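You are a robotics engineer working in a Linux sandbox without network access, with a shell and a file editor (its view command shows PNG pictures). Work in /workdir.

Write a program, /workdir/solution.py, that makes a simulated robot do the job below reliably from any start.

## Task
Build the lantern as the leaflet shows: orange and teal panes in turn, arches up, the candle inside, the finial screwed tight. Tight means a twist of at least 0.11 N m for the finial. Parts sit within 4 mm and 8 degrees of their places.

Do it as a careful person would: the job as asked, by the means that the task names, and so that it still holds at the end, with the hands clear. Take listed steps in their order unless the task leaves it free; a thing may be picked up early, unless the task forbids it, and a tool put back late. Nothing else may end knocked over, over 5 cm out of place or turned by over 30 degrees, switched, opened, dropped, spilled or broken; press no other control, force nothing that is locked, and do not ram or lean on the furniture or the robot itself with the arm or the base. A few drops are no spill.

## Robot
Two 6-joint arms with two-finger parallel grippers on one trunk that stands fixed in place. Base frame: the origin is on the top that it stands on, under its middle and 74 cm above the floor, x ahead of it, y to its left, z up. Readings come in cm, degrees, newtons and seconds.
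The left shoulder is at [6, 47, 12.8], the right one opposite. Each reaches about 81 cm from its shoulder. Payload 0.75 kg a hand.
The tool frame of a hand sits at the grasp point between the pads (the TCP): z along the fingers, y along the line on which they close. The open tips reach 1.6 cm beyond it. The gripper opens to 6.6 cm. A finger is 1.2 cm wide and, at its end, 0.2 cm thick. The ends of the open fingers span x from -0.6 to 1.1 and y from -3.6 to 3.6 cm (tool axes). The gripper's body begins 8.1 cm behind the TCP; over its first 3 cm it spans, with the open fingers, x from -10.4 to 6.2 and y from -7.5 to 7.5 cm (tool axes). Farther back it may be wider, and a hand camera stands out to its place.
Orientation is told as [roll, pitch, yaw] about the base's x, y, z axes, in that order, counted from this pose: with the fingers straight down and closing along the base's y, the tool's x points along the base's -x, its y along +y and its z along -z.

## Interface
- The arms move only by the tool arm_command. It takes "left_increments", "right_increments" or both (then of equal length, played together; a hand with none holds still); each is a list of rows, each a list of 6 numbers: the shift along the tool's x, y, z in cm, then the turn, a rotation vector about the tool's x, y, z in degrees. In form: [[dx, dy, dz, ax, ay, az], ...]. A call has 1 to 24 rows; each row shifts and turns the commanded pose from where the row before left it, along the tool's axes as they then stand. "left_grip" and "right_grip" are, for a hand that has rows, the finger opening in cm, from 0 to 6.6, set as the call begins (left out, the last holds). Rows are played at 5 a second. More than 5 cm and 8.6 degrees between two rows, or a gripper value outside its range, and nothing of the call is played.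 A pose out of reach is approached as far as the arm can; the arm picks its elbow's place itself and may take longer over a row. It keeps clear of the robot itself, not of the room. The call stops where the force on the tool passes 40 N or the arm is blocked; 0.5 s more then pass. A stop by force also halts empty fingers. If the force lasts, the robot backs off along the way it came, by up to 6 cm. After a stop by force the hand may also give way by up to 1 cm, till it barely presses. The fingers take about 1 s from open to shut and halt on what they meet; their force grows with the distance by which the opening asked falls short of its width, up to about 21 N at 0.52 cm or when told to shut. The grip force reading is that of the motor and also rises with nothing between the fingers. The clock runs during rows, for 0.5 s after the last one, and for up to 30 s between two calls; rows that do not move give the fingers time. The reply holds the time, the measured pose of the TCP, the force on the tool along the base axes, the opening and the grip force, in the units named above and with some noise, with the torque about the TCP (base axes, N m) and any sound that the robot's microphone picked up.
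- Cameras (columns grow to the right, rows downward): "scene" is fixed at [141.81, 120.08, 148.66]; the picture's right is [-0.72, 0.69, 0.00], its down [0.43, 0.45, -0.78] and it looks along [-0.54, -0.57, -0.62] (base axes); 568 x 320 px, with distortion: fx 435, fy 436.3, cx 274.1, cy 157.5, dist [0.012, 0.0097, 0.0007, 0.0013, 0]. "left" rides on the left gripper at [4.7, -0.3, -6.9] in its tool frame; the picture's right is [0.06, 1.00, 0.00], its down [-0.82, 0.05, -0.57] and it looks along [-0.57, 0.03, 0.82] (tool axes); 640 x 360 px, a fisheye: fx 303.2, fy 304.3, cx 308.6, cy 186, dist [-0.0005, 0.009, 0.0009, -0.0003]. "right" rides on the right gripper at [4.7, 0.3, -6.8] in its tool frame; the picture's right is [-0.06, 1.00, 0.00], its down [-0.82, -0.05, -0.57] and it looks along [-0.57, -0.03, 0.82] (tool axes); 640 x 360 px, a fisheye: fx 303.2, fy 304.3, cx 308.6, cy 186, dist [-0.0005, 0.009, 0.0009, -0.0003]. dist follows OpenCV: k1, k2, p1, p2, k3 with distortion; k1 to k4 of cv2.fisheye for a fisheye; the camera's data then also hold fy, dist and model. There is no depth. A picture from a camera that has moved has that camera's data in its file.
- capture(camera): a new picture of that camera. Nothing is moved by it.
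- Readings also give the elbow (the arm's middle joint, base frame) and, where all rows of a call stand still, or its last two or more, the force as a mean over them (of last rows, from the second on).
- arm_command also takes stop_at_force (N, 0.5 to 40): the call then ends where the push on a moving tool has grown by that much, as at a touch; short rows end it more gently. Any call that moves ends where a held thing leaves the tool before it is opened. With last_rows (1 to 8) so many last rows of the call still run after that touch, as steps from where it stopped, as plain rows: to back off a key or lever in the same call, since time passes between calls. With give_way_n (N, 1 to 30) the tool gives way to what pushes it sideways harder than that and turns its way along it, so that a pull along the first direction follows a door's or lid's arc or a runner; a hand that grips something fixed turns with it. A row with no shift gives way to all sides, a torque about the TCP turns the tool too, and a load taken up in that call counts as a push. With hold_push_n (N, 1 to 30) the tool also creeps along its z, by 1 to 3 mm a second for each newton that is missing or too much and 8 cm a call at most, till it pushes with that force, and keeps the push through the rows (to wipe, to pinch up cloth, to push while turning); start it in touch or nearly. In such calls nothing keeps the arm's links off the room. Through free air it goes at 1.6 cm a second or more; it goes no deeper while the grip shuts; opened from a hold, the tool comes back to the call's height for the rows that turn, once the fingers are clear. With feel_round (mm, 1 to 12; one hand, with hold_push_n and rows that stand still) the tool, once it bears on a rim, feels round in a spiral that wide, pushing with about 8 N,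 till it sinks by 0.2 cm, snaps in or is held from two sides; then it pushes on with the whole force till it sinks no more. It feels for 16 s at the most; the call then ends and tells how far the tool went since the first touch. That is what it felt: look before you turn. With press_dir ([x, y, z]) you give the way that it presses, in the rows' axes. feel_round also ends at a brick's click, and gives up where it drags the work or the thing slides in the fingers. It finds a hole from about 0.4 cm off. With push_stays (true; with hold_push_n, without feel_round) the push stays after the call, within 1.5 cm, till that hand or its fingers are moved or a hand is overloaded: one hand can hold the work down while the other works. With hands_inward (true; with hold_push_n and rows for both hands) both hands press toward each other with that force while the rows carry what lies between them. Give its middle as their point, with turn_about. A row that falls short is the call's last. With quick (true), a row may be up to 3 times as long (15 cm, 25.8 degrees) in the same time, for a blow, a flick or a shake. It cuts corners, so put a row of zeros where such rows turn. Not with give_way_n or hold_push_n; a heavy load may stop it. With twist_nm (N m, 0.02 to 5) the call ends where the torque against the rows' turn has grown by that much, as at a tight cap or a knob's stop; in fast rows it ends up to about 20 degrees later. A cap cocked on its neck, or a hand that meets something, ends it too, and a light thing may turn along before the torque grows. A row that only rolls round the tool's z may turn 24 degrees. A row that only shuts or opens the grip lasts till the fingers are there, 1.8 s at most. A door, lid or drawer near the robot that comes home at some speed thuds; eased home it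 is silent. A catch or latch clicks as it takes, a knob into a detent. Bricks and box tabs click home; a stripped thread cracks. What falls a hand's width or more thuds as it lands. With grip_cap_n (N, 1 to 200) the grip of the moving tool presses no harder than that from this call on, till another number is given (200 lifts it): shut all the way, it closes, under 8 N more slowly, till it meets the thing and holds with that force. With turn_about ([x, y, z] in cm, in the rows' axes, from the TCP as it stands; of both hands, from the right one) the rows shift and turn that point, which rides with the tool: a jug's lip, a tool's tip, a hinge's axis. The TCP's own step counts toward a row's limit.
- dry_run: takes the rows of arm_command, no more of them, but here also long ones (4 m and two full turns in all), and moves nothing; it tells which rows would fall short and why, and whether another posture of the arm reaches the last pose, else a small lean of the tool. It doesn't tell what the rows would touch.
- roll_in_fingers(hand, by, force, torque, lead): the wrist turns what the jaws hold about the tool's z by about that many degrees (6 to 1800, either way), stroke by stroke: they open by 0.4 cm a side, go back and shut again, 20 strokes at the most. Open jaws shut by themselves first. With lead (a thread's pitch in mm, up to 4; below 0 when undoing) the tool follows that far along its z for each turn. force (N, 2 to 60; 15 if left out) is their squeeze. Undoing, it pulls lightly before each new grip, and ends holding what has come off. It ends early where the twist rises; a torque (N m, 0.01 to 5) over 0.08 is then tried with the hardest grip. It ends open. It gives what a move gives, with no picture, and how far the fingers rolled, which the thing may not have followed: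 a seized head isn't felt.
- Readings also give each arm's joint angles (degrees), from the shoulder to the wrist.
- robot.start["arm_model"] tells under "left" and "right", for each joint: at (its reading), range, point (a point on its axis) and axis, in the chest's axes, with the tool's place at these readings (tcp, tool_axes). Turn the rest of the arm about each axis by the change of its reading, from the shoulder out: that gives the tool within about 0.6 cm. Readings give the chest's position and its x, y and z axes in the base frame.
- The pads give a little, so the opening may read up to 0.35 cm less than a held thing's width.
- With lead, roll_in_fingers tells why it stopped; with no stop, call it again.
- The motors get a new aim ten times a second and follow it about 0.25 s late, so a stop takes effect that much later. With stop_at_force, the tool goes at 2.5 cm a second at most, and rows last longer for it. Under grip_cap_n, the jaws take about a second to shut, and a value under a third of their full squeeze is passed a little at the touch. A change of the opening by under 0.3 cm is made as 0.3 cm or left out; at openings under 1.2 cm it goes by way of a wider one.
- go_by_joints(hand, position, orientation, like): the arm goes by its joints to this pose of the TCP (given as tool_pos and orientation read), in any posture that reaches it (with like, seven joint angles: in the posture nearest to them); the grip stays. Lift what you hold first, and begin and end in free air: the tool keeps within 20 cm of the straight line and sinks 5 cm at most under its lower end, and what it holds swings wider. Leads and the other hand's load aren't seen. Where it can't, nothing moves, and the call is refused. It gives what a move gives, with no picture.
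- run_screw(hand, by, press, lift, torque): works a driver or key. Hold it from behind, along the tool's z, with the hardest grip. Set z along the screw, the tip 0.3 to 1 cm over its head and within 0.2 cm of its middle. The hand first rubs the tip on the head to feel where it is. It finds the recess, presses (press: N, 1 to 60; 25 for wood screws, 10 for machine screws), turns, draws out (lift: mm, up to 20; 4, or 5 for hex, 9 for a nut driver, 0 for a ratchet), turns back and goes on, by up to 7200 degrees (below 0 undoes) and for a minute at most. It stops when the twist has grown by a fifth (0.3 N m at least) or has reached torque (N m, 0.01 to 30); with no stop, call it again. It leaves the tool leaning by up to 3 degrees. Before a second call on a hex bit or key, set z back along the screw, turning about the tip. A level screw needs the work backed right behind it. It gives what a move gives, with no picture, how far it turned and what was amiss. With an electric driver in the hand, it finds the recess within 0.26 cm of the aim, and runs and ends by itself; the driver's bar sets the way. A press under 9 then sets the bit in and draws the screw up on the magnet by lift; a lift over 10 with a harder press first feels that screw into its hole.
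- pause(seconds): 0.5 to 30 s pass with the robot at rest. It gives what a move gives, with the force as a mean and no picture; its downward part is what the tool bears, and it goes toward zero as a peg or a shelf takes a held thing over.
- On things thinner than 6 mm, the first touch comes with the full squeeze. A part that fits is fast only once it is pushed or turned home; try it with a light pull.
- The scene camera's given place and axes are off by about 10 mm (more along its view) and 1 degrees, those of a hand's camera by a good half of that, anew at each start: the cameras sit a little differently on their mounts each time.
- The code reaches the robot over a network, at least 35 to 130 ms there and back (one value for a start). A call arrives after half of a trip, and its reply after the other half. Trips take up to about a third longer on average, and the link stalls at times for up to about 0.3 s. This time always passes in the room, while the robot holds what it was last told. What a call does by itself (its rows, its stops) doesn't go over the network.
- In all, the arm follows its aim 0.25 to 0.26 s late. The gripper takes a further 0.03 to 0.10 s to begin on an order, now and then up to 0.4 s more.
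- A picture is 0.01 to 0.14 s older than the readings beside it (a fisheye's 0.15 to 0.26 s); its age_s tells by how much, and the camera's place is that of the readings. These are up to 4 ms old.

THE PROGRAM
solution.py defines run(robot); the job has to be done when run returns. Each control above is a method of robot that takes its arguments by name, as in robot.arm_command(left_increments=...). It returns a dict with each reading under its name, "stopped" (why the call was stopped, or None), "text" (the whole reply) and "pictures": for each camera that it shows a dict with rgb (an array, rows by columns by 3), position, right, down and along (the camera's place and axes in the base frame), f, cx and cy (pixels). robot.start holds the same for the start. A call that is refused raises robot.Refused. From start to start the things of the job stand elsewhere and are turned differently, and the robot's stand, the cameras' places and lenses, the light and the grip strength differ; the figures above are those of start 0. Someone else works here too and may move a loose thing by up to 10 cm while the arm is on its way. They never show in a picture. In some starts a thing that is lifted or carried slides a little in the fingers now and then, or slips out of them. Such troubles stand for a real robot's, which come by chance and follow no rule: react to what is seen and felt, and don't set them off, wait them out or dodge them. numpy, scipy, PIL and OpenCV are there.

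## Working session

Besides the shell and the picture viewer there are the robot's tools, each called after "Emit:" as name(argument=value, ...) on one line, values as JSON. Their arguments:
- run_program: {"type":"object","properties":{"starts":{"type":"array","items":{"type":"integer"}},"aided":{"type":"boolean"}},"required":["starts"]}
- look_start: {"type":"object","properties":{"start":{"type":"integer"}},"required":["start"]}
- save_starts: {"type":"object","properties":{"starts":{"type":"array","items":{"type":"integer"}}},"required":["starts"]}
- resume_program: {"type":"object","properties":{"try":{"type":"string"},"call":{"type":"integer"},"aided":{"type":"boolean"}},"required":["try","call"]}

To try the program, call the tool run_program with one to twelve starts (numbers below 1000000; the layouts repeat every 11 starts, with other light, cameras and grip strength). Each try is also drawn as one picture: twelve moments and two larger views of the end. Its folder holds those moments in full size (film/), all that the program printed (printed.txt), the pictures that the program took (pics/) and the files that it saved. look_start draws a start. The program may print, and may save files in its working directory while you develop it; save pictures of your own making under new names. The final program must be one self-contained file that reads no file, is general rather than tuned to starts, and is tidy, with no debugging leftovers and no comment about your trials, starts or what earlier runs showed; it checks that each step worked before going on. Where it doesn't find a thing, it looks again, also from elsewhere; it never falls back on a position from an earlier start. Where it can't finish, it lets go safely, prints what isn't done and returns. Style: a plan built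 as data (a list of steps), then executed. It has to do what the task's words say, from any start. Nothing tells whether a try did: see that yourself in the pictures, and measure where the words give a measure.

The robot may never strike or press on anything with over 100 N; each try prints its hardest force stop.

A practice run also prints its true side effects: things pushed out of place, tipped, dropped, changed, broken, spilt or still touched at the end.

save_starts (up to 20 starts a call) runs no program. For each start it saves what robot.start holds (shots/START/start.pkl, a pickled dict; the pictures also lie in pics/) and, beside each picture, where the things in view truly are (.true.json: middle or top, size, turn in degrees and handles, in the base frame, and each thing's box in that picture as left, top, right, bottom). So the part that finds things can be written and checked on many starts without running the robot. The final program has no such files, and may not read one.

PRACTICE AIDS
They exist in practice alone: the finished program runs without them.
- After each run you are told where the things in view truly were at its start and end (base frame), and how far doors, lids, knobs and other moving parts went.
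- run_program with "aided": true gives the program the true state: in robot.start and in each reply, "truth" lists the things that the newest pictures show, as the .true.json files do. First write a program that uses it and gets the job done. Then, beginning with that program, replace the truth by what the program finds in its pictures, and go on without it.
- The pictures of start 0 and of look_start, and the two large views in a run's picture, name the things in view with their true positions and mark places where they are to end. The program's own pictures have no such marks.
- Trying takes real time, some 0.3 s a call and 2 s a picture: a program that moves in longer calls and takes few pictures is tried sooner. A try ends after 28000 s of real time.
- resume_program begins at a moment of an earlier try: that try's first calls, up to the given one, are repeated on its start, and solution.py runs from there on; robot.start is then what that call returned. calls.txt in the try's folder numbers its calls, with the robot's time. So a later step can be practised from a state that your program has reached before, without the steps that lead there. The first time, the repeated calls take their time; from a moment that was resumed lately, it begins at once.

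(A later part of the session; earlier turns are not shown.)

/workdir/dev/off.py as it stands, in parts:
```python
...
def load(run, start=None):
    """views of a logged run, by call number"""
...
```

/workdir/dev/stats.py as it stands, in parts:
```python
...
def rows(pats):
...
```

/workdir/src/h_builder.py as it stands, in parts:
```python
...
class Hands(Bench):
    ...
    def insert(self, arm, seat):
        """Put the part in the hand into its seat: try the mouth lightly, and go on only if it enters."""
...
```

Emit:
run_program(starts=[221,225,226,224], aided=true)

```text
start 221: the program ran to its end; ended at 1192 s after 650 calls; force stops 0; side effects: none; picture: runs/036_start221/film.png
truly, at the start (base frame, cm): lantern base middle [17.4, -2.2, 1.3], turned 56.0 degrees; lantern post middle [26.9, -30.1, 7.1], turned 169.0 degrees; orange pane middle [32.2, 17.8, 5.9], turned -160.0 degrees; lantern post middle [27.8, -25.2, 7.1], turned 169.0 degrees; orange pane middle [31.0, 21.1, 5.9], turned -160.0 degrees; lantern post middle [28.8, -20.3, 7.1], turned 169.0 degrees; orange pane middle [29.7, 24.5, 5.9], turned -160.0 degrees; lantern post middle [22.0, -29.1, 7.1], turned 169.0 degrees; teal pane middle [28.5, 27.9, 5.9], turned -160.0 degrees; lantern post middle [22.9, -24.2, 7.1], turned 169.0 degrees; teal pane middle [27.2, 31.3, 5.9], turned -160.0 degrees; lantern post middle [23.9, -19.3, 7.1], turned 169.0 degrees; teal pane middle [26.0, 34.6, 5.9], turned -160.0 degrees; battery candle middle [12.6, -24.4, 3.9], turned 126.0 degrees; lantern roof middle [2.8, 20.0, 4.1], turned 93.0 degrees; finial middle [3.3, -29.0, 1.9], turned 62.0 degrees
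truly, at the end (base frame, cm): lantern base middle [17.3, 1.5, 1.3], turned 56.0 degrees; lantern post middle [20.1, -4.4, 7.3], turned 176.0 degrees; orange pane middle [22.3, 3.9, 8.0], turned 116.0 degrees; lantern post middle [23.8, 1.0, 7.3], turned -123.0 degrees; lantern post middle [20.9, 6.8, 7.3], turned 56.0 degrees; orange pane middle [16.9, -4.2, 8.0], turned 175.0 degrees; lantern post middle [13.7, -3.9, 7.3], turned -124.0 degrees; teal pane middle [17.8, 7.0, 8.0], turned 177.0 degrees; lantern post middle [14.4, 7.3, 7.3], turned -124.0 degrees; teal pane middle [21.9, -1.8, 8.0], turned -124.0 degrees; lantern roof middle [17.4, 1.5, 16.7], turned 116.0 degrees; finial middle [17.4, 1.5, 21.8], turned -176.0 degrees; pane rack middle [29.0, 26.4, 1.1], turned 111.0 degrees; post block middle [25.4, -24.7, 1.2], turned 79.0 degrees
DONE

start 225: the program ran to its end; ended at 1221 s after 668 calls; force stops 0; side effects: none; picture: runs/036_start225/film.png
truly, at the start (base frame, cm): lantern base middle [17.7, 3.1, 1.3], turned -123.0 degrees; lantern post middle [2.1, 32.4, 7.1], turned -6.0 degrees; orange pane middle [4.8, -15.0, 5.9], turned -12.0 degrees; lantern post middle [1.6, 27.4, 7.1], turned -6.0 degrees; orange pane middle [4.1, -18.6, 5.9], turned -12.0 degrees; lantern post middle [1.1, 22.4, 7.1], turned -6.0 degrees; orange pane middle [3.3, -22.1, 5.9], turned -12.0 degrees; lantern post middle [7.1, 31.9, 7.1], turned -6.0 degrees; teal pane middle [2.6, -25.6, 5.9], turned -12.0 degrees; lantern post middle [6.6, 26.9, 7.1], turned -6.0 degrees; teal pane middle [1.8, -29.1, 5.9], turned -12.0 degrees; lantern post middle [6.1, 21.9, 7.1], turned -6.0 degrees; teal pane middle [1.1, -32.6, 5.9],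 turned -12.0 degrees; battery candle middle [30.8, 23.3, 3.9], turned -96.0 degrees; lantern roof middle [23.0, -20.0, 4.1], turned -82.0 degrees; finial middle [13.6, 33.4, 1.9], turned -66.0 degrees
truly, at the end (base frame, cm): lantern base middle [17.4, -1.3, 1.3], turned -107.0 degrees; lantern post middle [13.0, 3.4, 7.3], turned 13.0 degrees; lantern post middle [11.1, -2.8, 7.3], turned -47.0 degrees; orange pane middle [13.3, -5.0, 8.0], turned -47.0 degrees; lantern post middle [15.5, -7.4, 7.3], turned 13.0 degrees; orange pane middle [22.7, -2.9, 8.0], turned 73.0 degrees; teal pane middle [12.1, 0.4, 8.0], turned 73.0 degrees; lantern post middle [23.6, 0.2, 7.3], turned 12.0 degrees; teal pane middle [18.6, -6.7, 8.0], turned -167.0 degrees; lantern post middle [21.8, -6.0, 7.3], turned 73.0 degrees; lantern roof middle [17.4, -1.3, 16.7], turned -52.0 degrees; finial middle [17.4, -1.2, 21.8], turned 59.0 degrees; post block middle [4.1, 27.2, 1.2], turned -96.0 degrees; pane rack middle [3.0, -23.8, 1.1], turned -102.0 degrees; lantern leaflet middle [47.5, -0.7, 13.3], turned -99.0 degrees
DONE

start 226: the program ran to its end; ended at 1206 s after 655 calls; force stops 0; side effects: none; picture: runs/036_start226/film.png
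truly, at the start (base frame, cm): lantern base middle [15.9, -3.9, 1.3], turned 75.0 degrees; lantern post middle [23.1, -33.7, 7.1], turned 164.0 degrees; orange pane middle [19.7, 10.2, 5.9], turned 179.0 degrees; lantern post middle [24.5, -28.8, 7.1], turned 164.0 degrees; orange pane middle [19.8, 13.8, 5.9], turned 179.0 degrees; lantern post middle [25.8, -24.0, 7.1], turned 164.0 degrees; orange pane middle [19.8, 17.4, 5.9], turned 179.0 degrees; lantern post middle [18.3, -32.3, 7.1], turned 164.0 degrees; teal pane middle [19.9, 21.0, 5.9], turned 179.0 degrees; lantern post middle [19.7, -27.5, 7.1], turned 164.0 degrees; teal pane middle [19.9, 24.6, 5.9], turned 179.0 degrees; lantern post middle [21.0, -22.7, 7.1], turned 164.0 degrees; teal pane middle [20.0, 28.2, 5.9], turned 179.0 degrees; battery candle middle [11.0, -25.3, 3.9], turned 58.0 degrees; lantern roof middle [5.4, 21.7, 4.1], turned 93.0 degrees; pane rack middle [19.9, 19.2, 1.1], turned 89.0 degrees
truly, at the end (base frame, cm): lantern base middle [16.9, -0.7, 1.3], turned 103.0 degrees; lantern post middle [12.1, -5.1, 7.3], turned -137.0 degrees; orange pane middle [18.6, 4.6, 8.0], turned 162.0 degrees; lantern post middle [10.8, 1.2, 7.3], turned 163.0 degrees; lantern post middle [15.4, 5.6, 7.3], turned 102.0 degrees; orange pane middle [20.6, -4.9, 8.0], turned 42.0 degrees; lantern post middle [18.3, -7.1, 7.3], turned 163.0 degrees; teal pane middle [13.2, 3.4, 8.0], turned 44.0 degrees; lantern post middle [23.1, -2.6, 7.3], turned -138.0 degrees; teal pane middle [15.2, -6.1, 8.0], turned -18.0 degrees; lantern post middle [21.6, 3.7, 7.3], turned 162.0 degrees; teal pane middle [22.4, 0.4, 8.0], turned 103.0 degrees; lantern roof middle [17.1, -0.6, 16.7], turned 102.0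 degrees; finial middle [17.1, -0.6, 21.8], turned -155.0 degrees; post block middle [22.1, -28.2, 1.2], turned 74.0 degrees; pane rack middle [19.8, 19.6, 1.1], turned 90.0 degrees
DONE

start 224: the program ran to its end; ended at 1207 s after 633 calls; force stops 0; side effects: none; picture: runs/036_start224/film.png
truly, at the start (base frame, cm): lantern base middle [19.5, 3.9, 1.3], turned -113.0 degrees; lantern post middle [6.3, 30.7, 7.1], turned -7.0 degrees; orange pane middle [2.7, -10.3, 5.9], turned -7.0 degrees; lantern post middle [5.6, 25.7, 7.1], turned -7.0 degrees; orange pane middle [2.2, -13.9, 5.9], turned -7.0 degrees; lantern post middle [5.0, 20.8, 7.1], turned -7.0 degrees; orange pane middle [1.8, -17.4, 5.9], turned -7.0 degrees; lantern post middle [11.3, 30.1, 7.1], turned -7.0 degrees; teal pane middle [1.3, -21.0, 5.9], turned -7.0 degrees; lantern post middle [10.6, 25.1, 7.1], turned -7.0 degrees; teal pane middle [0.8, -24.6, 5.9], turned -7.0 degrees; lantern post middle [10.0, 20.1, 7.1], turned -7.0 degrees; teal pane middle [0.4, -28.2, 5.9], turned -7.0 degrees; battery candle middle [19.7, 26.3, 3.9], turned -114.0 degrees; lantern roof middle [21.1, -26.4, 4.1], turned -100.0 degrees; finial middle [30.4, 29.3, 1.9], turned -112.0 degrees
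truly, at the end (base frame, cm): lantern base middle [17.1, -1.5, 1.3], turned -111.0 degrees; lantern post middle [12.9, 3.5, 7.3], turned 9.0 degrees; lantern post middle [10.6, -2.6, 7.3], turned -51.0 degrees; orange pane middle [11.8, 0.4, 8.0], turned -111.0 degrees; lantern post middle [14.8, -7.6, 7.3], turned 9.0 degrees; orange pane middle [17.9, -7.0, 8.0], turned -171.0 degrees; lantern post middle [23.4, -0.4, 7.3], turned 10.0 degrees; teal pane middle [12.7, -5.0, 8.0], turned 129.0 degrees; lantern post middle [21.2, -6.5, 7.3], turned 69.0 degrees; teal pane middle [22.2, -3.6, 8.0], turned 70.0 degrees; lantern roof middle [17.1, -1.7, 16.7], turned -51.0 degrees; finial middle [17.1, -1.7, 21.8], turned 5.0 degrees; post block middle [8.2, 25.4, 1.2], turned -97.0 degrees; pane rack middle [1.6, -19.2, 1.1], turned -98.0 degrees; lantern leaflet middle [46.9, -2.4, 13.3], turned -100.0 degrees
DONE
```

View /workdir/runs/036_start225/film.png

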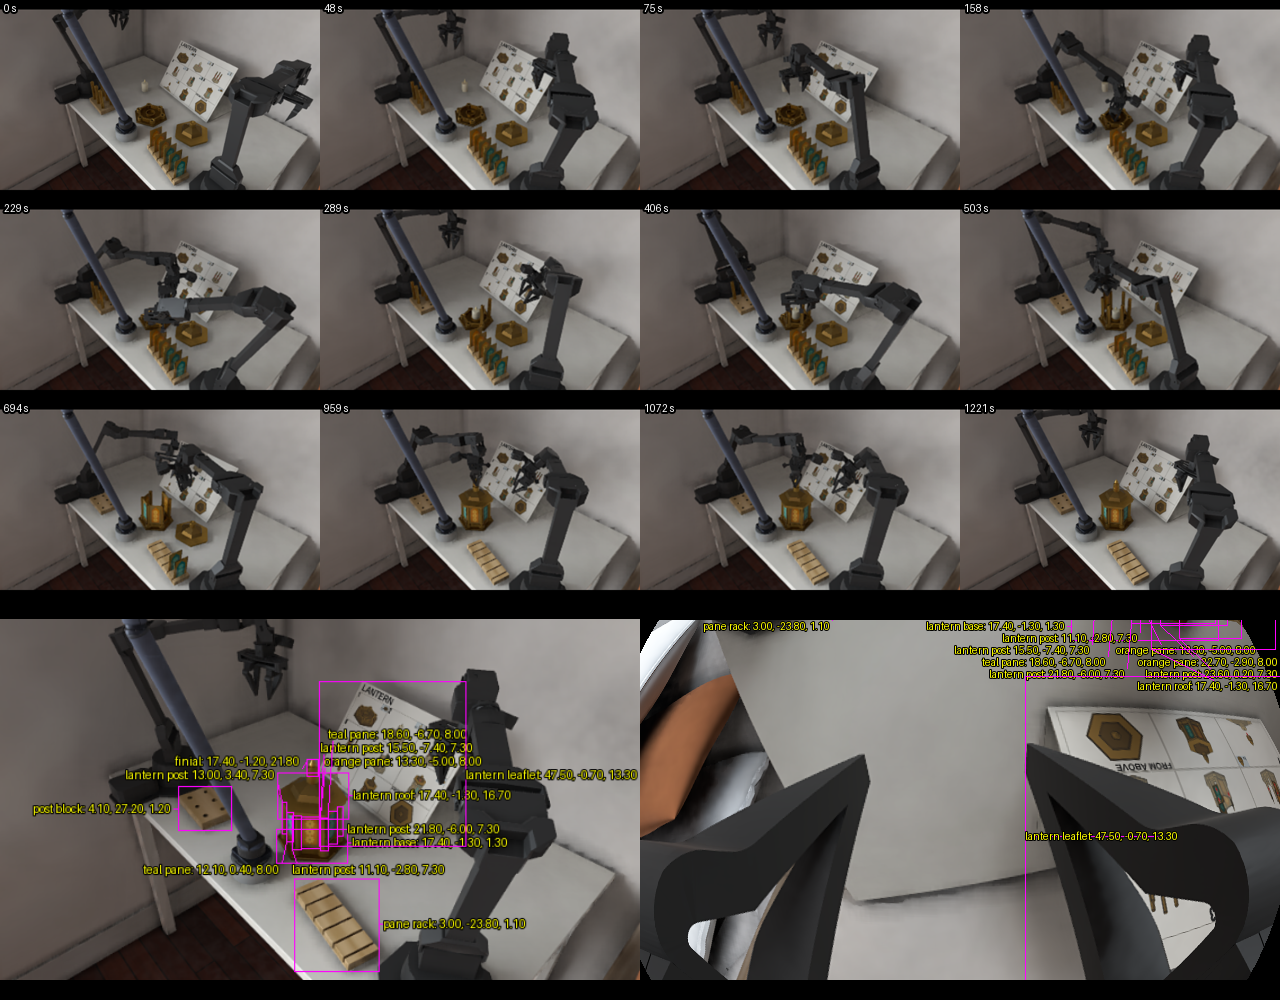

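```bash
cd /workdir; cp -r src src_v36; cat dev/stats.py; for p in 'held' 'left' 'check' 'anchor' 'on stud' 'roof 0'; do echo "## $p"; python dev/stats.py "$p" '036*'; done; grep -c settled runs/036*/notes.txt; grep -h -A16 'the finial' runs/036_start225/notes.txt | head -60
```

```text
import sys, re, glob, numpy as np, collections
np.set_printoptions(suppress=True, precision=2, linewidth=170)
def rows(pats):
    for pat in pats:
        for f in sorted(glob.glob('/workdir/runs/%s/notes.txt' % pat)):
            step = ''
            for l in open(f):
                m = re.match(r'(\d+)-- (.*)', l)
                if m: step = re.sub(r'orange |teal |the | \d', '', m.group(2)); continue
                m = re.match(r'(\d+)  ([a-z][a-z ]*[a-z]) ([-\d. ]*)\[([^\]]*)\]', l)
                if m:
                    try: yield f.split('/')[3], int(m.group(1)), step, m.group(2), [float(x) for x in m.group(3).split()], np.array([float(x) for x in m.group(4).split()])
                    except ValueError: pass
if __name__ == '__main__':
    D = collections.defaultdict(list)
    for run, n, step, what, pre, v in rows(sys.argv[2:]):
        if re.match(sys.argv[1], what) and what != 'pane': D[step, what + (' %.1f' % pre[0] if what == 'sink' else '')].append(np.r_[pre[:1] or [0], v])
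    for k, v in sorted(D.items()):
        v = np.array(v); print('%-28s n=%3d' % (' '.join(k), len(v)), 'min0 %.2f' % v[:, 0].min(), 'med', np.median(v[:, 1:], 0), 'maxdev', np.abs(v - np.median(v, 0)).max(0)[1:])
## held
candle held                  n= 12 min0 0.46 med [ 0.    0.   -0.02 -0.03  0.07  0.  ] maxdev [0.03 0.1  0.16 0.21 0.66 0.17]
finial held                  n=  8 min0 0.70 med [-0.01 -0.01  0.04 -0.09 -0.48 -0.09] maxdev [0.18 0.05 0.14 0.44 1.15 0.98]
pane held                    n= 73 min0 0.61 med [0.01 0.   0.03 0.02 0.01 0.01] maxdev [0.59 0.04 0.52 0.53 6.63 0.61]
post held                    n= 72 min0 0.53 med [ 0.    0.    0.01  0.01  0.03 -0.09] maxdev [0.24 0.08 2.15 0.96 1.96 2.3 ]
roof held                    n= 12 min0 0.53 med [-0.01  0.    0.    0.03 -0.2  -0.01] maxdev [0.01 0.08 0.07 0.14 0.24 0.21]
## left
candle left                  n=  8 min0 0.00 med [-0.01  0.01  0.29 -0.08  0.04 -0.07] maxdev [0.08 0.14 0.65 0.79 0.77 0.15]
pane left                    n= 48 min0 0.00 med [ 0.    0.    5.15 -0.03  0.14  0.01] maxdev [1.15 0.22 5.4  0.9  6.69 0.8 ]
post left                    n= 48 min0 0.00 med [ 0.01  0.02  0.39  0.07 -0.03 -0.02] maxdev [0.11 0.21 0.92 0.87 0.97 1.63]
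roof left                    n=  8 min0 0.00 med [ 0.01  0.02  0.08  0.   -0.13  0.06] maxdev [0.14 0.14 0.31 0.43 0.37 0.1 ]
## check
candle check                 n=  4 min0 0.47 med [-0.03 -0.03 -0.17  0.23 -0.16  0.  ] maxdev [0.02 0.03 0.04 1.31 0.54 0.01]
pane check                   n= 24 min0 0.70 med [ 0.01 -0.01 -0.01 -0.09  0.07  0.5 ] maxdev [0.11 0.09 0.15 0.78 0.72 5.21]
post check                   n= 24 min0 0.63 med [-0.01  0.    0.04 -0.23  0.06  0.28] maxdev [0.08 0.08 0.42 0.63 1.16 2.21]
roof check                   n=  4 min0 0.66 med [ 0.03 -0.01 -0.19 -0.07 -0.54 -0.36] maxdev [0.16 0.09 0.22 1.7  0.71 0.73]
## anchor
candle anchor                n= 16 min0 0.64 med [ 0.07 -0.04  0.12 -0.13  0.16  0.06] maxdev [0.11 0.48 0.19 0.24 0.62 0.39]
finial anchor                n=  8 min0 0.60 med [ 0.07 -0.15  0.08 -0.4  -0.11 -0.11] maxdev [0.23 0.33 0.27 0.67 0.55 2.23]
pane anchor                  n= 97 min0 0.60 med [-0.01 -0.07  0.1  -0.2  -0.04  0.06] maxdev [0.36 0.41 0.33 1.09 0.98 0.83]
post anchor                  n= 96 min0 0.56 med [ 0.04 -0.03  0.11 -0.17 -0.12  0.04] maxdev [0.45 0.38 0.78 0.96 0.78 0.52]
roof anchor                  n= 16 min0 0.35 med [ 0.1  -0.11 -0.11  0.35  0.06  0.35] maxdev [0.46 0.44 0.56 1.1  0.88 0.81]
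## on stud
finial on stud               n=  4 min0 0.00 med [ 0.01  0.01  0.73  0.24  0.   -0.02] maxdev [0.04 0.   0.05 1.42 0.22 3.46]
## roof 0
runs/036_start221/notes.txt:15
runs/036_start224/notes.txt:15
runs/036_start225/notes.txt:15
runs/036_start226/notes.txt:16
525-- the finial
525  grasp 0.6 5 345
526  grasp 0.7 5 0
527  grasp 1.0 5 330
528  grasp 1.7 10 345
529  grasp 1.7 10 330
532  sight finial 0.78 80 [ 0.25 -0.11  0.02 -0.15 -0.   -0.  ]
536  width 2.58 [ 0.08  0.02  0.04 -0.29 -0.04 -0.11]
538  sink 0.5 [-0.03  0.01  0.42 -0.1  -0.05 -0.04] 
539  sink -0.1 [ 0.05 -0.08  0.11 -0.12 -0.07  0.07] 
542  grasp 0.8 0 315
545  sight finial 0.85 86 [-0.01  0.02  0.02 -0.24 -0.08 -0.  ]
549  width 2.6 [ 0.06 -0.07 -0.05 -0.04  0.15 -0.03]
552  watch 1.87 [-55  26  20] 71
555  sight base 0.74 96 [-0.16  0.15 -0.1   0.61  0.4  -0.09]
556  anchor 0.79 603 [ 0.3  -0.22  0.09 -0.88 -0.66 -0.07]
556  held 0.7 107 [ 0.08 -0.06  0.09  0.06  0.42 -1.07] near 0.59
--
== state 664 the finial t=1211
664-- straighten the roof
666  roof 0.73 241 [-0.    0.05 -0.03 -0.63  0.16 -2.92]
== state 666 straighten the roof t=1216
666-- clear the hands
== state 668 clear the hands t=1221
```

```bash
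cd /workdir && python - <<'E'
import sys; sys.path.insert(0,'dev')
from stats import *
for run,n,step,what,pre,v in rows(['036*']):
    if what=='held' and (np.abs(v[:3]).max()>0.4 or np.abs(v[3:]).max()>2.5): print(run,n,step,what,pre,v)
    if what=='check' and (np.abs(v[:3]).max()>0.3 or np.abs(v[3:]).max()>3): print(run,n,step,what,pre,v)
    if what=='anchor' and pre[0]<0.55: print(run,n,step,what,pre,v)
E
cat dev/off.py; cat dev/moved.py; python dev/moved.py '036*'
```

```text
036_start221 179 post check [0.74, 126.0] [-0.03  0.02  0.45 -0.24  0.66 -1.01]
036_start221 505 roof anchor [0.44, 536.0] [ 0.01 -0.15 -0.15  1.01  0.94 -0.43]
036_start224 434 pane held [0.64, 45.0] [-0.09  0.01  0.18 -0.09  6.64  0.25]
036_start224 454 pane held [0.78, 241.0] [ 0.6   0.   -0.49  0.28  0.12 -0.23]
036_start224 502 roof anchor [0.39, 465.0] [-0.37 -0.11 -0.35 -0.75  0.8   0.73]
036_start225 145 post held [0.72, 193.0] [ 0.06  0.04 -2.13 -0.63 -1.28 -0.49]
036_start225 409 pane held [0.66, 59.0] [-0.    0.    0.07 -0.16 -4.02  0.27]
036_start225 470 pane held [0.65, 161.0] [ 0.09  0.    0.53 -0.04  0.52  0.23]
036_start225 524 roof anchor [0.37, 432.0] [ 0.1  -0.18  0.02 -0.43  0.55  0.56]
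036_start226 472 pane check [0.71, 68.0] [-0.07 -0.02 -0.16 -0.26 -0.43  5.71]
036_start226 537 roof anchor [0.35, 403.0] [ 0.14  0.33  0.4   0.86 -0.11  0.51]
import os
if os.path.exists('/workdir/tmp/m.png'): os.remove('/workdir/tmp/m.png')
import glob, pickle, copy, json, sys, os
for _f in sorted(glob.glob('/workdir/src/[a-y]_*.py')): exec(compile(open(_f).read(), _f, 'exec'))
def note(*a): print(*a)
np.set_printoptions(suppress=True, precision=3, linewidth=160)
class FakeRobot:
    def __init__(s, start): s.start = start
def shots(n): return pickle.load(open('/workdir/shots/%d/start.pkl' % n, 'rb'))
def old_views(run, start):
    rb = FakeRobot(shots(start)); arms = {s: Arm(rb, s) for s in ('left', 'right')}; V = {}
    for n, r in pickle.load(open('/workdir/runs/%s/log.pkl' % run, 'rb')):
        side = list(r['pictures'])[0]; arms[side].take(r['move']); V[n] = View(r['pictures'][side], arms[side]); V[n].truth = r.get('truth')
    return arms, V
def overlay(v, items, sc=2, crop=None, gamma=0.7, blockers=None):
    im = cv2.resize(np.clip(255 * (v.rgb[:, :, ::-1] / 255.) ** gamma, 0, 255).astype(np.uint8), None, fx=sc, fy=sc, interpolation=cv2.INTER_CUBIC)
    allp = []
    for (shape, T), col in zip(items, [(0, 255, 0), (255, 0, 255), (255, 255, 0), (0, 0, 255)] * 9):
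        E = v.visible(shape, T, blockers or []); uv = v.project(apply(T, E[:, :3])); allp.append(uv)
        for u in uv: cv2.circle(im, tuple(int(x) for x in ((u + .5) * sc - .5) * 16), 13, col, -1, cv2.LINE_AA, 4)
    if crop is not None:
        if len(crop) == 2:
            c = (np.vstack(allp).min(0) + np.vstack(allp).max(0)) / 2 if len(np.vstack(allp)) else np.array([320, 180])
            x0 = int(np.clip(c[0] - crop[0] / 2, 0, 640 - crop[0])); y0 = int(np.clip(c[1] - crop[1] / 2, 0, 360 - crop[1])); crop = (x0, y0, x0 + crop[0], y0 + crop[1])
        im = im[int(crop[1] * sc):int(crop[1] * sc) + int((crop[3] - crop[1]) * sc), int(crop[0] * sc):int(crop[0] * sc) + int((crop[2] - crop[0]) * sc)]
    return im
def sheet(ims, cols, path='/workdir/tmp/m.png'):
    h = max(i.shape[0] for i in ims); w = max(i.shape[1] for i in ims)
    ims = [cv2.copyMakeBorder(i, 0, h - i.shape[0], 0, w - i.shape[1], 0) for i in ims]
    while len(ims) % cols: ims.append(np.zeros_like(ims[0]))
    cv2.imwrite(path, np.vstack([np.hstack(ims[i:i + cols]) for i in range(0, len(ims), cols)]))
def cal_views():
    arms, V = old_views('005_start4', 4)
    for s, (e, eye) in pickle.load(open('/workdir/tmp/cal4.pkl', 'rb')).items(): arms[s].errors, arms[s].eye = e, eye
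    for v in V.values(): v.locate()
    return arms, V
def zoom(v, point, w, h, sc, items=(), gamma=0.7):
    c = v.project(np.array(point, float)); x0 = int(np.clip(c[0] - w / 2, 0, 640 - w)); y0 = int(np.clip(c[1] - h / 2, 0, 360 - h))
    return overlay(v, items, sc, (x0, y0, x0 + w, y0 + h), gamma)
def load(run, start=None):
    """views of a logged run, by call number"""
    run = glob.glob('/workdir/runs/%03d_start%s' % (run, '*' if start is None else start))[0]; L = pickle.load(open(run + '/log.pkl', 'rb')); rb = FakeRobot(shots(0))
    if L.get('start') and 'arm_model' in L['start'] and L['start']['pictures']: rb = FakeRobot(L['start'])
    L['dir'] = run
    caps = [c[0] for c in L['calls'] if c[1] == 'capture']; allf = sorted(glob.glob(run + '/pics/*.png'), key=lambda f: int(os.path.basename(f).split('_')[0]))
    files = dict(zip(caps, allf[len(allf) - len(caps):]))
    class VS(dict):
        def __missing__(s, n):
            r = recs[n]; a = Arm(rb, r['side']); a.q, a.width, a.errors, a.eye = r['q'], r['width'], r['errors'], r['eye']
            if 'shoulder' in r: a.shoulder = r['shoulder']
            v = View(dict(r['pic'], rgb=cv2.imread(files[n] if n in files else '%s/pics/000_%s.png' % (run, r['side']))[:, :, ::-1].copy()), a); v.rec = r; s[n] = v
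            return v
    recs = {r['n']: r for r in L['views']}; V = VS(); V.ns = sorted(recs); V.recs = recs
    return L, V
def fitted(v, last=True):
    F = [f for f in v.rec['fits'] if f[0] in globals()]
    best = {}
    for f in F: best[f[0], tuple(np.round((v.camera @ f[1])[:2, 3] / 2.5))] = f
    return [(globals()[f[0]], v.camera @ f[1]) for f in best.values()]
def show(V, ns, cols=2, sc=1.25, crop=None, fits=True):
    ims = []
    for n in ns:
        im = overlay(V[n], fitted(V[n]) if fits else [], sc, crop).copy()
        cv2.putText(im, '%d ' % n + ' '.join('%s %.2f' % (f[0], f[2]) for f in V[n].rec['fits'][-3:]), (3, 14), 0, 0.45, (0, 255, 255), 1); ims.append(im)
    sheet(ims, cols)

def replay(run, start):
    """fresh arms and views (sharing the arms) of a logged run"""
    L, V = load(run, start); b = Builder(FakeRobot(L['start'])); arms = {a.side: a for a in b.arms}; out = []
    for r in L['views']:
        a = arms[r['side']]; a.q, a.width = r['q'], r['width']
        rgb = V[r['n']].rgb if r['n'] else cv2.imread('%s/pics/000_%s.png' % (L['dir'], r['side']))[:, :, ::-1].copy()
        v = View(dict(r['pic'], rgb=rgb), a); v.rec = r; out.append(v)
    tr = {}
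    for r in L['views']:
        for t in r['truth'] or []: tr[t['name'], round(t['centre'][0]), round(t['centre'][1])] = t
    return b, out, list(tr.values())
def held_poses(L, V, kindname='PANE'):
    pass

def dbg(V, n):
    v = V[n]; d = v.rec['debug']; v.locate(); v.locate(d['hand'] @ inverse(v.hand)); s = Shape(); s.__dict__.update(d['shape'])
    lan = Thing('base', BASE, 60, {k: (globals()[a], t) for k, (a, t) in d['lantern'][1].items()}, d['lantern'][0])
    return v, s, d, lan
def showd(V, ns, cols=3, sc=2, crop=(260, 250), lantern=False):
    ims = []
    for n in ns:
        v, s, d, lan = dbg(V, n)
        im = overlay(v, [(s, d['pose'])] + [(lan.shape(), lan.pose)] * lantern, sc, crop, blockers=v.fingers + ([] if lantern else d['blockers'])).copy()
        cv2.putText(im, '%d %.2f' % (n, d['share']), (3, 14), 0, 0.5, (0, 255, 255), 1); ims.append(im)
    sheet(ims, cols)

def partpose(V, n):
    """view, fitted pose of the held part, its prior pose"""
    v, s, d, lan = dbg(V, n); nxt = [m for m in V.ns if m >= n - 1 and V.recs[m].get('load')][0]; held = V.recs[nxt]['load'][1]
    return v, d, lan
import pickle,glob,sys,numpy as np
for pat in sys.argv[1:]:
  for f in sorted(glob.glob('/workdir/runs/%s/log.pkl'%pat)):
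    L=pickle.load(open(f,'rb')); last={}; out=[]
    st=[(s[0],s[1]) for s in L['states']]
    for n,name,kw,r in L['calls']:
        for t in r.get('truth') or []:
            k=t['name']
            if 'post' in k and 'block' not in k or ' pane' in k: continue
            c=np.array(t['centre'])
            if k in last and np.linalg.norm(c[:2]-last[k][1][:2])>1.5 and abs(c[2]-last[k][1][2])<.3 and (k!='lantern base' or n>st[min(1,len(st)-1)][0] or n<=st[0][0]) and (c[2]<4.3 or 'leaf' in k):
                out.append('%s %s->%s calls %d-%d (%s)'%(k,last[k][1][:2],c[:2],last[k][0],n,[s[1] for s in st if s[0]>=n][:1]))
            last[k]=n,c
    if out: print(f.split('/')[3],out)
```

```bash
cd /workdir && sed -n '/^13[0-9]/p;/^14[0-9]/p;/^15[0-9]/p' runs/036_start225/notes.txt | head -40; echo; sed -n '/^42[5-9]/p;/^4[345][0-9]/p' runs/036_start224/notes.txt; echo;  sed -n '/^40[0-9]/p;/^41[0-9]/p' runs/036_start225/notes.txt
```

```text
130  anchor 0.65 256 [ 0.39  0.1   0.11 -0.23 -0.26 -0.47]
130  check 0.79 135 [-0.04  0.02  0.1   0.32  0.19 -1.93]
131-- post 2
132  grasp 0.7 -5 270
135  sight post block 0.77 156 [ 0.03  0.1   0.01  0.24  0.18 -0.17]
135  part 0.74 113 [-0.    0.02 -0.02  0.18  0.01 -1.68]
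138  width 1.68 [ 0.14  0.05  0.18 -0.    0.09 -0.06]
141  watch 1.5 [-35  30  20] 31
144  sight base 0.91 224 [-0.01 -0.01  0.08  0.54  0.19 -0.21]
145  anchor 0.79 419 [ 0.22  0.2  -0.21 -0.88 -0.2   0.17]
145  held 0.72 193 [ 0.06  0.04 -2.13 -0.63 -1.28 -0.49] near 0.44
145  hover [ 0.03 -0.   -0.01 -0.34  0.08 -0.01]
147  settled [-0.01  0.    1.87  0.12  0.08 -0.08]
148  sink 1.1 [ 0.02  0.13  0.36  0.71 -0.03 -0.  ] 
149  sight base 0.93 240 [-0.    0.   -0.03 -0.04  0.01  0.05]
150  anchor 0.81 423 [ 0.24  0.17 -0.13 -0.9  -0.22 -0.01]
150  held 0.67 181 [-0.06  0.    0.11  0.02 -1.2   0.09] near 0.64
150  left [ 0.03 -0.07  0.5  -0.46 -0.03  0.03]
151  sink 0.0 [-0.   -0.04  0.16 -0.14  0.17  0.04] 
152  sight base 0.93 244 [-0.05 -0.02  0.05 -0.01  0.1  -0.09]
153  anchor 0.82 426 [ 0.3   0.19 -0.17 -0.99 -0.3   0.08]
153  held 0.72 192 [ 0.03  0.   -0.07  0.    0.09 -0.58] near 0.72
153  left [ 0.01 -0.    0.03  0.04  0.13 -0.44]
157  anchor 0.78 439 [ 0.32  0.2  -0.16 -1.   -0.31  0.15]
157  check 0.76 129 [-0.04 -0.06  0.01 -0.48 -0.36  1.17]
158-- post 3

425  sink 10.4 [ 0.09 -0.07 10.47 -0.08  0.01  0.07] 
426  sight base 0.68 439 [ 0.02  0.01 -0.03 -0.01 -0.02 -0.07]
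427  anchor 0.79 786 [ 0.13 -0.05  0.04 -0.27 -0.08  0.32]
427  held 0.8 185 [ 0.03  0.   -0.11  0.04  0.4  -0.24] near 0.80
427  left [ 0.07 -0.08 10.39 -0.06  0.43 -0.09]
428  sink 7.8 [ 0.11 -0.07  7.61 -0.42 -0.22 -0.36] 
429  sink 5.2 [ 0.16 -0.1   4.99 -0.47 -0.33 -0.36] 
430  sink 2.6 [ 0.12 -0.07  2.46 -0.24 -0.24  0.12] 
431  sink 0.0 [-0.07  0.02  0.25  0.12  0.16 -0.12] 
432  sink 0.0 [-0.23  0.06  0.04  0.24  0.34  0.01] 
433  sight base 0.6 279 [-0.11  0.04  0.17  0.06  0.2  -0.12]
434  anchor 0.71 640 [ 0.35 -0.13 -0.04 -0.45 -0.26  0.73]
434  held 0.64 45 [-0.09  0.01  0.18 -0.09  6.64  0.25] near 0.71
434  left [-1.15  0.12  0.    0.26  6.83  0.39]
438  anchor 0.79 809 [ 0.33 -0.11 -0.08 -0.37 -0.42  0.55]
438  check 0.97 57 [-0.06  0.01  0.02 -0.14 -0.65 -0.97]
439-- teal pane 3
441  grasp 5.0 -15 180
444  sight pane rack 0.79 114 [ 0.22  0.24  0.53  1.49 -0.75 -0.62]
444  part 0.83 67 [-0.    0.02  0.    0.13 -0.01  0.07]
448  width 0.19 [-0.08  0.02  0.04 -0.16  0.13  0.02]
450  watch 2.42 [125  26  20] 73
453  sight base 0.64 350 [ 0.15 -0.03 -0.15 -0.34 -0.02  0.13]
454  anchor 0.61 598 [ 0.12 -0.17  0.18  0.26 -0.1  -0.55]
454  held 0.78 241 [ 0.6   0.   -0.49  0.28  0.12 -0.23] near 0.42
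454  hover [-0.44 -0.35 11.38 -1.11 -0.59 -0.14]
457  settled [-0.01  0.02 11.16 -0.05 -0.36 -0.01]
458  sink 10.4 [ 0.04  0.02 10.07 -0.05 -0.51 -0.06] 
459  sight base 0.6 430 [ 0.04 -0.05  0.02  0.18 -0.13 -0.25]

400  sink 7.8 [-0.1   0.03  8.15 -0.08  0.32 -0.14] 
401  sink 7.8 [-0.15  0.03  7.82 -0.06  0.52 -0.25] 
402  sink 5.2 [-0.08  0.01  5.53 -0.14  0.52 -0.4 ] 
403  sink 5.2 [-0.03  0.04  5.03 -0.04  0.53 -0.17] 
404  sink 2.6 [-0.09  0.01  3.03 -0.19  0.56 -0.4 ] 
405  sink 2.6 [-0.08 -0.04  2.37 -0.11  0.05  0.02] 
406  sink 0.0 [-0.12 -0.03  0.38 -0.16  0.26 -0.18] 
407  sink 0.0 [-0.15 -0.05  0.03 -0.09  0.44  0.09] 
408  sight base 0.64 257 [-0.07 -0.01  0.17 -0.16  0.19  0.11]
409  anchor 0.65 657 [-0.12 -0.05  0.11 -0.38  0.34  0.37]
409  held 0.66 59 [-0.    0.    0.07 -0.16 -4.02  0.27] near 0.63
409  left [ 0.33 -0.07  0.02 -0.4  -3.39  0.23]
413  anchor 0.6 705 [-0.11 -0.07  0.14 -0.39  0.41  0.29]
413  check 0.7 52 [ 0.01 -0.04 -0.01 -0.4  -0.45  1.18]
416-- teal pane 2
418  grasp 13.1 25 0
```

```bash
cd /workdir && cat tmp/t3.py; python - <<'E'
import pickle
L=pickle.load(open('/workdir/runs/036_start225/log.pkl','rb'))
t=[c[3].get('truth') for c in L['calls'] if c[0]==145][0]
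print([k for k in t[0].keys()])
print({k:v for k,v in t[0].items() if k!='box'})
print(L.get('odd',[])[:0], set(l[:60] for n,o in L.get('odd',[]) for l in o))
E
```

```text
exec(open('/workdir/dev/off.py').read())
KH={'candle':('candle',3.9),'post':('post',6.35),'pane':(' pane',5.4),'roof':('roof',4.05),'finial':('finial',1.9)}
for f in sorted(glob.glob('/workdir/runs/03[014]_*/log.pkl')):
    L=pickle.load(open(f,'rb')); rb=FakeRobot(L['start']); out=[]; last=None
    for r in L['views']:
        if not r.get('load') or not r['truth']: last=None; continue
        name,held=r['load']
        if last==name: continue
        last=name
        a=Arm(rb,r['side']); a.q,a.errors=r['q'],r['errors']
        c=apply(a.pose@held,[0,0,KH[name][1]])
        T=[t for t in r['truth'] if KH[name][0] in t['name']]
        if not T: continue
        t=min(T,key=lambda t:np.linalg.norm(np.array(t['centre'])-c)); d=np.array(t['centre'])-c
        out.append('%s%+.1f%s'%(name[:2],d[2],'/t%d'%t['tilt'] if t['tilt']>2 else ''))
    print(f.split('/')[3],' '.join(out))
['name', 'centre', 'size', 'yaw', 'tilt', 'foot_top_z']
{'name': 'lantern base', 'centre': [17.4, -1.4, 1.3], 'size': [18.0, 15.6, 2.6], 'yaw': -107.0, 'tilt': 0, 'foot_top_z': [0.0, 2.6]}
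[] {'every row is in reach', 'left hand would fall short: row 10, 11 (row 10: the arm woul', 'stopped in row 21 (left hand): the torque grew by the amount', 'left hand would fall short: row 11 (row 11: the arm would me', 'stopped in row 7 (left hand): the torque grew by the amount ', 'left hand would fall short: row 11, 12 (row 11: the arm woul'}
```

```bash
cd /workdir && python - <<'E'
import pickle,glob,numpy as np
for f in sorted(glob.glob('runs/0*/log.pkl')):
    try: L=pickle.load(open(f,'rb'))
    except Exception as e: continue
    if not isinstance(L,dict): continue
    C=L['calls']
    for i,(n,name,kw,r) in enumerate(C):
        if r.get('stopped') and 'left the' in r['stopped']:
            print(f,n,r['stopped'])
            side='left' if 'left_increments' in kw else 'right'
            print([ (c[0],c[3].get(side+'_gripper_width'),c[3].get(side+'_grip_force')) for c in C[i-1:i+4]])
            print([l for l in r['text'].split('\n') if not l.startswith(('left','right','chest','truth'))])
w=[]
for f in sorted(glob.glob('runs/03[456]*/log.pkl')):
    L=pickle.load(open(f,'rb'))
    for n,name,kw,r in L['calls']:
        for s in ('left','right'):
            if name=='arm_command' and r[s+'_gripper_width']<0.6: w.append((r[s+'_gripper_width'],r[s+'_grip_force']))
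w=np.array(w); print(np.unique(w[:,0],return_counts=True)); print(np.percentile(w[:,1],[0,1,50,100]))
E
```

```text
runs/031_start202/log.pkl 363 stopped in row 12 (left hand): the held thing left the tool; the commanded pose is now the measured one
[(362, None, None), (363, 0.0, 19.2), (364, 0.0, 18.8), (365, 0.0, 18.7), (366, 0.0, 19.3)]
['time: 583.4', 'stopped in row 12 (left hand): the held thing left the tool; the commanded pose is now the measured one']
runs/031_start209/log.pkl 413 stopped in row 14 (right hand): the held thing left the tool; the commanded pose is now the measured one
[(412, None, None), (413, 0.0, 25.8), (414, 0.0, 24.9), (415, 0.0, 24.8), (416, 0.0, 25.2)]
['time: 601.0', 'stopped in row 14 (right hand): the held thing left the tool; the commanded pose is now the measured one']
runs/031_start214/log.pkl 464 stopped in row 1 (left hand): the held thing left the tool; the commanded pose is now the measured one
[(463, 1.06, 32.9), (464, 0.0, 17.4), (465, 4.56, 0.0), (466, 4.56, 0.0), (467, 4.56, 0.1)]
['time: 724.4', 'stopped in row 1 (left hand): the held thing left the tool; the commanded pose is now the measured one']
runs/031_start214/log.pkl 474 stopped in row 1 (left hand): the held thing left the tool; the commanded pose is now the measured one
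[(473, 1.19, 32.7), (474, 0.0, 24.6), (475, 4.58, 0.4), (476, 4.56, 0.0), (477, 4.56, 0.3)]
['time: 735.4', 'stopped in row 1 (left hand): the held thing left the tool; the commanded pose is now the measured one']
runs/031_start214/log.pkl 519 stopped in row 15 (left hand): the held thing left the tool; the commanded pose is now the measured one
[(518, None, None), (519, 0.0, 24.1), (520, 0.0, 24.0), (521, 0.0, 24.2), (522, 0.0, 24.4)]
['time: 795.8', 'stopped in row 15 (left hand): the held thing left the tool; the commanded pose is now the measured one']
(array([0.  , 0.17, 0.18, 0.19, 0.2 , 0.21]), array([  3, 211,  89, 452, 180,   2]))
[20.9 21.6 27.7 33.8]
```

```bash
cd /workdir && python dev/stats.py 'width|sink|settled|hover|sight|part' '036*' | cut -c1-150; grep -h 'rises\|tight\|  stroke' runs/036_start225/notes.txt | cut -c1-200; grep -A14 rises runs/036_start225/notes.txt | tail -12
```

```text
candle hover                 n=  4 min0 0.00 med [-0.07 -0.12  2.63  0.28  0.03 -0.11] maxdev [0.25 0.08 0.12 0.49 0.33 0.24]
candle settled               n=  4 min0 0.00 med [-0.   -0.04  1.79  0.07 -0.01 -0.02] maxdev [0.03 0.08 0.06 0.3  0.23 0.17]
candle sight base            n= 12 min0 0.86 med [ 0.   -0.01 -0.01  0.01 -0.01  0.  ] maxdev [0.05 0.12 0.17 0.34 0.26 0.15]
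candle sight candle          n=  4 min0 0.65 med [-0.02  0.03  0.12  0.04 -0.45  0.  ] maxdev [0.16 0.35 0.14 0.46 0.9  0.  ]
candle sink 0.0              n=  5 min0 0.00 med [ 0.01  0.    0.12 -0.18 -0.07 -0.07] maxdev [0.07 0.12 0.27 0.51 0.52 0.11]
candle sink 0.9              n=  4 min0 0.87 med [ 0.02  0.05  0.69  0.18 -0.04  0.03] maxdev [0.1  0.14 0.08 0.33 0.12 0.13]
candle width                 n=  4 min0 3.63 med [-0.   -0.   -0.01  0.01 -0.05 -0.01] maxdev [0.06 0.08 0.2  0.12 0.32 0.3 ]
finial hover                 n=  4 min0 0.00 med [ 0.1  -0.02  1.91  0.34 -0.1  -0.51] maxdev [0.24 0.44 0.56 1.61 1.09 1.11]
finial settled               n=  4 min0 0.00 med [-0.04 -0.06  1.04 -0.1  -0.02  0.04] maxdev [0.05 0.03 0.37 0.35 0.41 0.15]
finial sight base            n=  8 min0 0.74 med [-0.01  0.01 -0.05  0.13 -0.02 -0.04] maxdev [0.18 0.14 0.23 0.48 0.51 2.84]
finial sight finial          n=  5 min0 0.78 med [-0.01  0.02  0.02 -0.03 -0.08  0.  ] maxdev [0.26 0.66 0.09 0.47 0.15 0.  ]
finial sink -0.1             n=  1 min0 -0.10 med [ 0.05 -0.08  0.11 -0.12 -0.07  0.07] maxdev [0. 0. 0. 0. 0. 0.]
finial sink 0.5              n=  7 min0 0.50 med [-0.03  0.    0.74 -0.1  -0.05  0.04] maxdev [0.07 0.06 0.32 0.62 0.93 0.16]
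finial width                 n=  5 min0 2.43 med [ 0.06 -0.06  0.04 -0.02 -0.04 -0.03] maxdev [0.16 0.08 0.09 0.27 0.25 0.44]
pane hover                   n= 25 min0 0.00 med [ 0.02  0.04 12.16  0.16 -0.16  0.1 ] maxdev [0.46 0.39 0.79 1.69 1.48 0.91]
pane part                    n= 24 min0 0.60 med [ 0.   -0.01  0.   -0.08 -0.01  0.13] maxdev [0.02 0.16 0.   0.9  0.04 0.63]
pane settled                 n= 25 min0 0.00 med [-0.02  0.01 11.17  0.09  0.11  0.  ] maxdev [0.08 0.14 0.22 0.35 0.54 0.24]
pane sight base              n= 73 min0 0.47 med [0.   0.   0.01 0.   0.   0.04] maxdev [0.17 0.19 0.3  0.5  0.73 0.65]
pane sight pane rack         n= 24 min0 0.60 med [ 0.01  0.   -0.01 -0.08  0.05  0.03] maxdev [0.21 0.24 0.54 1.56 0.8  0.65]
pane sink 0.0                n= 38 min0 0.00 med [ 0.07  0.04  0.19  0.04 -0.21  0.01] maxdev [0.3  0.23 0.37 0.78 0.71 0.33]
pane sink 10.4               n= 26 min0 10.40 med [ 0.02  0.01 10.3   0.04  0.02  0.05] maxdev [0.11 0.11 0.83 1.1  0.59 0.35]
pane sink 2.6                n= 33 min0 2.60 med [ 0.04  0.01  2.63  0.04 -0.19  0.03] maxdev [0.18 0.17 0.45 0.62 0.75 0.43]
pane sink 5.2                n= 28 min0 5.20 med [ 0.03  0.02  5.14  0.11 -0.07 -0.03] maxdev [0.17 0.18 0.45 0.59 0.59 0.37]
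pane sink 7.8                n= 25 min0 7.80 med [0.03 0.02 7.71 0.07 0.   0.03] maxdev [0.18 0.17 0.44 0.49 0.52 0.39]
pane width                   n= 24 min0 0.17 med [-0.01  0.01  0.03 -0.03  0.02  0.01] maxdev [0.1  0.07 0.2  0.29 0.27 0.34]
post hover                   n= 24 min0 0.00 med [ 0.04  0.01  2.3   0.34  0.03 -0.06] maxdev [0.3  0.39 2.31 1.45 1.15 2.71]
post part                    n= 24 min0 0.60 med [-0.01  0.   -0.02  0.07  0.02  0.15] maxdev [0.08 0.07 0.03 0.29 0.32 1.82]
post settled                 n= 24 min0 0.00 med [-0.01  0.    1.92  0.11  0.03 -0.03] maxdev [0.15 0.15 0.33 0.35 0.38 0.36]
post sight base              n= 72 min0 0.70 med [0.   0.   0.   0.   0.01 0.01] maxdev [0.13 0.22 0.16 0.54 0.77 0.69]
post sight post block        n= 24 min0 0.65 med [ 0.01 -0.01 -0.02 -0.01 -0.04  0.03] maxdev [0.16 0.15 0.1  0.25 0.27 0.76]
post sink 0.0                n= 31 min0 0.00 med [ 0.   -0.02  0.11 -0.09  0.06  0.01] maxdev [0.14 0.31 0.42 0.74 0.54 0.48]
post sink 1.1                n= 25 min0 1.10 med [ 0.02  0.01  1.13  0.02  0.03 -0.05] maxdev [0.12 0.12 0.77 0.69 0.3  0.29]
post width                   n= 24 min0 1.65 med [ 0.02  0.01  0.07 -0.03  0.01 -0.06] maxdev [0.12 0.11 0.12 0.26 0.36 0.43]
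roof hover                   n=  4 min0 0.00 med [-0.01  0.04  2.12  0.06  0.06  0.01] maxdev [0.05 0.23 0.17 0.44 0.18 0.37]
roof settled                 n=  4 min0 0.00 med [ 0.02 -0.04  1.09  0.09  0.13  0.  ] maxdev [0.09 0.04 0.07 0.3  0.29 0.09]
roof sight base              n=  4 min0 0.60 med [ 0.03  0.03  0.01 -0.03 -0.1  -0.09] maxdev [0.08 0.14 0.12 0.32 0.32 0.49]
roof sight roof              n=  4 min0 0.78 med [-0.06  0.03 -0.1  -0.14 -0.08  0.05] maxdev [0.17 0.14 0.12 0.32 0.29 0.14]
roof sink 0.0                n=  4 min0 0.00 med [ 0.01  0.04 -0.04  0.07 -0.04  0.07] maxdev [0.03 0.1  0.09 0.24 0.27 0.05]
roof sink 0.4                n=  4 min0 0.40 med [ 0.01  0.01  0.24  0.07 -0.07  0.07] maxdev [0.12 0.15 0.16 0.38 0.32 0.11]
roof width                   n=  4 min0 2.89 med [-0.03  0.01  0.07  0.   -0.07 -0.03] maxdev [0.05 0.1  0.15 0.26 0.2  0.13]
set base sight base          n= 14 min0 0.91 med [-0.01  0.03  0.03  0.04  0.01 -0.07] maxdev [0.28 0.25 0.08 0.46 0.35 5.13]
574  stroke 0 2.6 [-0.04  0.04  0.03]
584  stroke 1 2.5 [0.01 0.03 0.05]
594  stroke 2 2.6 [-0.06  0.04  0.16]
606  stroke 3 2.6 [ 0.08 -0.02 -0.08]
616  stroke 4 2.45 [-0.06  0.02 -0.13]
626  stroke 5 2.6 [ 0.01 -0.06 -0.2 ]
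636  stroke 6 2.6 [-0.06  0.04  0.19]
637  rises [0.04 0.04 0.06 0.05 0.07 0.03] 87.6 -0.04 stopped in row 21 (left hand): the torque grew by the amount asked; the commanded pose is now the measured one
652  rises [0.04 0.04 0.06 0.05 0.07 0.03] 65.2 0.01 stopped in row 7 (left hand): the torque grew by the amount asked; the commanded pose is now the measured one
660  tight 7 -60.0
655    63.7 0.09
656    63.1 0.11
657    62.8 0.05
658    62.2 0.19
659    61.9 0.1
660    61.5 0.34
660  tight 7 -60.0
== state 664 the finial t=1211
664-- straighten the roof
666  roof 0.73 241 [-0.    0.05 -0.03 -0.63  0.16 -2.92]
== state 666 straighten the roof t=1216
666-- clear the hands
```

```bash
cd /workdir && python - <<'E'
import pickle,glob,numpy as np
np.set_printoptions(suppress=True,precision=2,linewidth=200)
for f in sorted(glob.glob('runs/03[456]*/log.pkl')):
    L=pickle.load(open(f,'rb'))
    st={s[1]:s[0] for s in L['states']}
    if 'the finial' not in st: continue
    C=[c for c in L['calls'] if st['the finial']-22<c[0]<=st['the finial']-1 and c[1]=='arm_command']
    side='left' if 'left_increments' in C[0][2] else 'right'
    print(f.split('/')[1]); print(' q',np.array([c[3][side+'_joint angles'][-1] for c in C])); print(' t',np.array([c[3][side+'_torque'][2] for c in C]))
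    fin=[t for c in L['calls'][-60:] for t in c[3].get('truth') or [] if t['name']=='finial']
    print(' ',fin[-1])
E
```

```text
034_start227
 q [-91.3 -90.7 -90.  -89.6 -88.7 -87.9 -87.2 -86.5 -86.  -85.4 -84.7 -84.1 -83.5 -75.4 -75.4 -75.  -74.3 -74.1 -74.  -74.1 -74.2]
 t [ 0.2   0.19  0.2   0.19  0.18  0.23  0.2   0.2   0.18  0.21  0.22  0.25  0.23 -0.03  0.08  0.11  0.13  0.23  0.32  0.08  0.02]
  {'name': 'finial', 'centre': [18.0, 1.9, 21.8], 'size': [2.7, 2.7, 3.8], 'yaw': -128.0, 'tilt': 0, 'foot_top_z': [19.9, 23.7]}
034_start228
 q [ -76.1   -1.1   74.   149.   149.   149.   -30.2 -149.9 -150.6 -150.7 -150.7 -150.6  -75.9  -43.1  -42.9  -42.7  -42.3  -42.   -41.3  -41.6  -41.6]
 t [ 0.    0.09  0.04  0.03 -0.02 -0.02 -0.06 -0.02  0.02 -0.01 -0.01  0.    0.06 -0.01  0.04  0.12  0.2   0.22  0.25  0.05 -0.01]
  {'name': 'finial', 'centre': [17.6, 1.6, 21.8], 'size': [2.7, 2.7, 3.8], 'yaw': -74.0, 'tilt': 0, 'foot_top_z': [19.9, 23.7]}
035_start229
 q [-72.8 -72.1 -71.5 -70.9 -70.1 -69.5 -68.7 -67.9 -67.5 -51.6 -51.5 -51.1 -50.4 -49.8 -49.4 -49.1 -48.8 -48.9 -48.9 -48.9  39.2]
 t [ 0.17  0.17  0.24  0.2   0.22  0.23  0.2   0.21  0.23 -0.06  0.1   0.08  0.11  0.16  0.19  0.23  0.28  0.09 -0.05 -0.09 -0.01]
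  {'name': 'finial', 'centre': [16.8, 1.2, 21.8], 'size': [2.7, 2.7, 3.8], 'yaw': -109.0, 'tilt': 0, 'foot_top_z': [19.9, 23.7]}
036_start221
 q [-72.8 -71.9 -71.3 -70.8 -69.8 -69.4 -68.5 -68.1 -67.2 -66.3 -66.  -65.3 -32.7 -32.6 -32.3 -31.9 -31.7 -31.8 -31.8 -31.8  43.3]
 t [0.13 0.17 0.17 0.18 0.15 0.22 0.13 0.18 0.16 0.21 0.21 0.2  0.   0.05 0.16 0.13 0.29 0.08 0.   0.01 0.01]
  {'name': 'finial', 'centre': [17.4, 1.5, 21.8], 'size': [2.7, 2.7, 3.8], 'yaw': -176.0, 'tilt': 0, 'foot_top_z': [19.9, 23.7]}
036_start224
 q [94.3 93.9 93.2 92.1 91.8 91.  90.3 89.6 89.1 88.4 87.9 87.1 51.4 51.3 51.  50.5 50.2 50.1 50.2 50.2 50.7]
 t [ 0.12  0.18  0.14  0.17  0.17  0.22  0.16  0.18  0.19  0.19  0.24  0.21 -0.02  0.09  0.09  0.14  0.2   0.32  0.07  0.02 -0.01]
  {'name': 'finial', 'centre': [17.1, -1.7, 21.8], 'size': [2.7, 2.7, 3.8], 'yaw': 5.0, 'tilt': 0, 'foot_top_z': [19.9, 23.7]}
036_start225
 q [84.4 83.6 83.3 82.5 81.8 80.9 80.3 79.6 79.  65.2 64.9 64.2 63.6 63.1 62.8 62.2 61.9 61.5 61.6 61.6 62.2]
 t [0.12 0.11 0.22 0.18 0.18 0.19 0.16 0.19 0.22 0.01 0.01 0.01 0.09 0.11 0.05 0.19 0.1  0.34 0.03 0.03 0.02]
  {'name': 'finial', 'centre': [17.4, -1.2, 21.8], 'size': [2.7, 2.7, 3.8], 'yaw': 59.0, 'tilt': 0, 'foot_top_z': [19.9, 23.7]}
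036_start226
 q [  76.8  149.8  149.8  149.9  -29.6 -149.6 -148.2 -148.2 -148.6 -148.3 -148.3  -73.7  -51.   -51.1  -50.8  -50.6  -50.5  -50.6  -50.6  -50.4   37.8]
 t [ 0.07  0.03  0.    0.04 -0.04  0.    0.01  0.    0.02  0.04  0.01  0.05  0.02  0.05  0.15  0.21  0.29  0.04 -0.02  0.    0.05]
  {'name': 'finial', 'centre': [17.1, -0.6, 21.8], 'size': [2.7, 2.7, 3.8], 'yaw': -155.0, 'tilt': 0, 'foot_top_z': [19.9, 23.7]}
```

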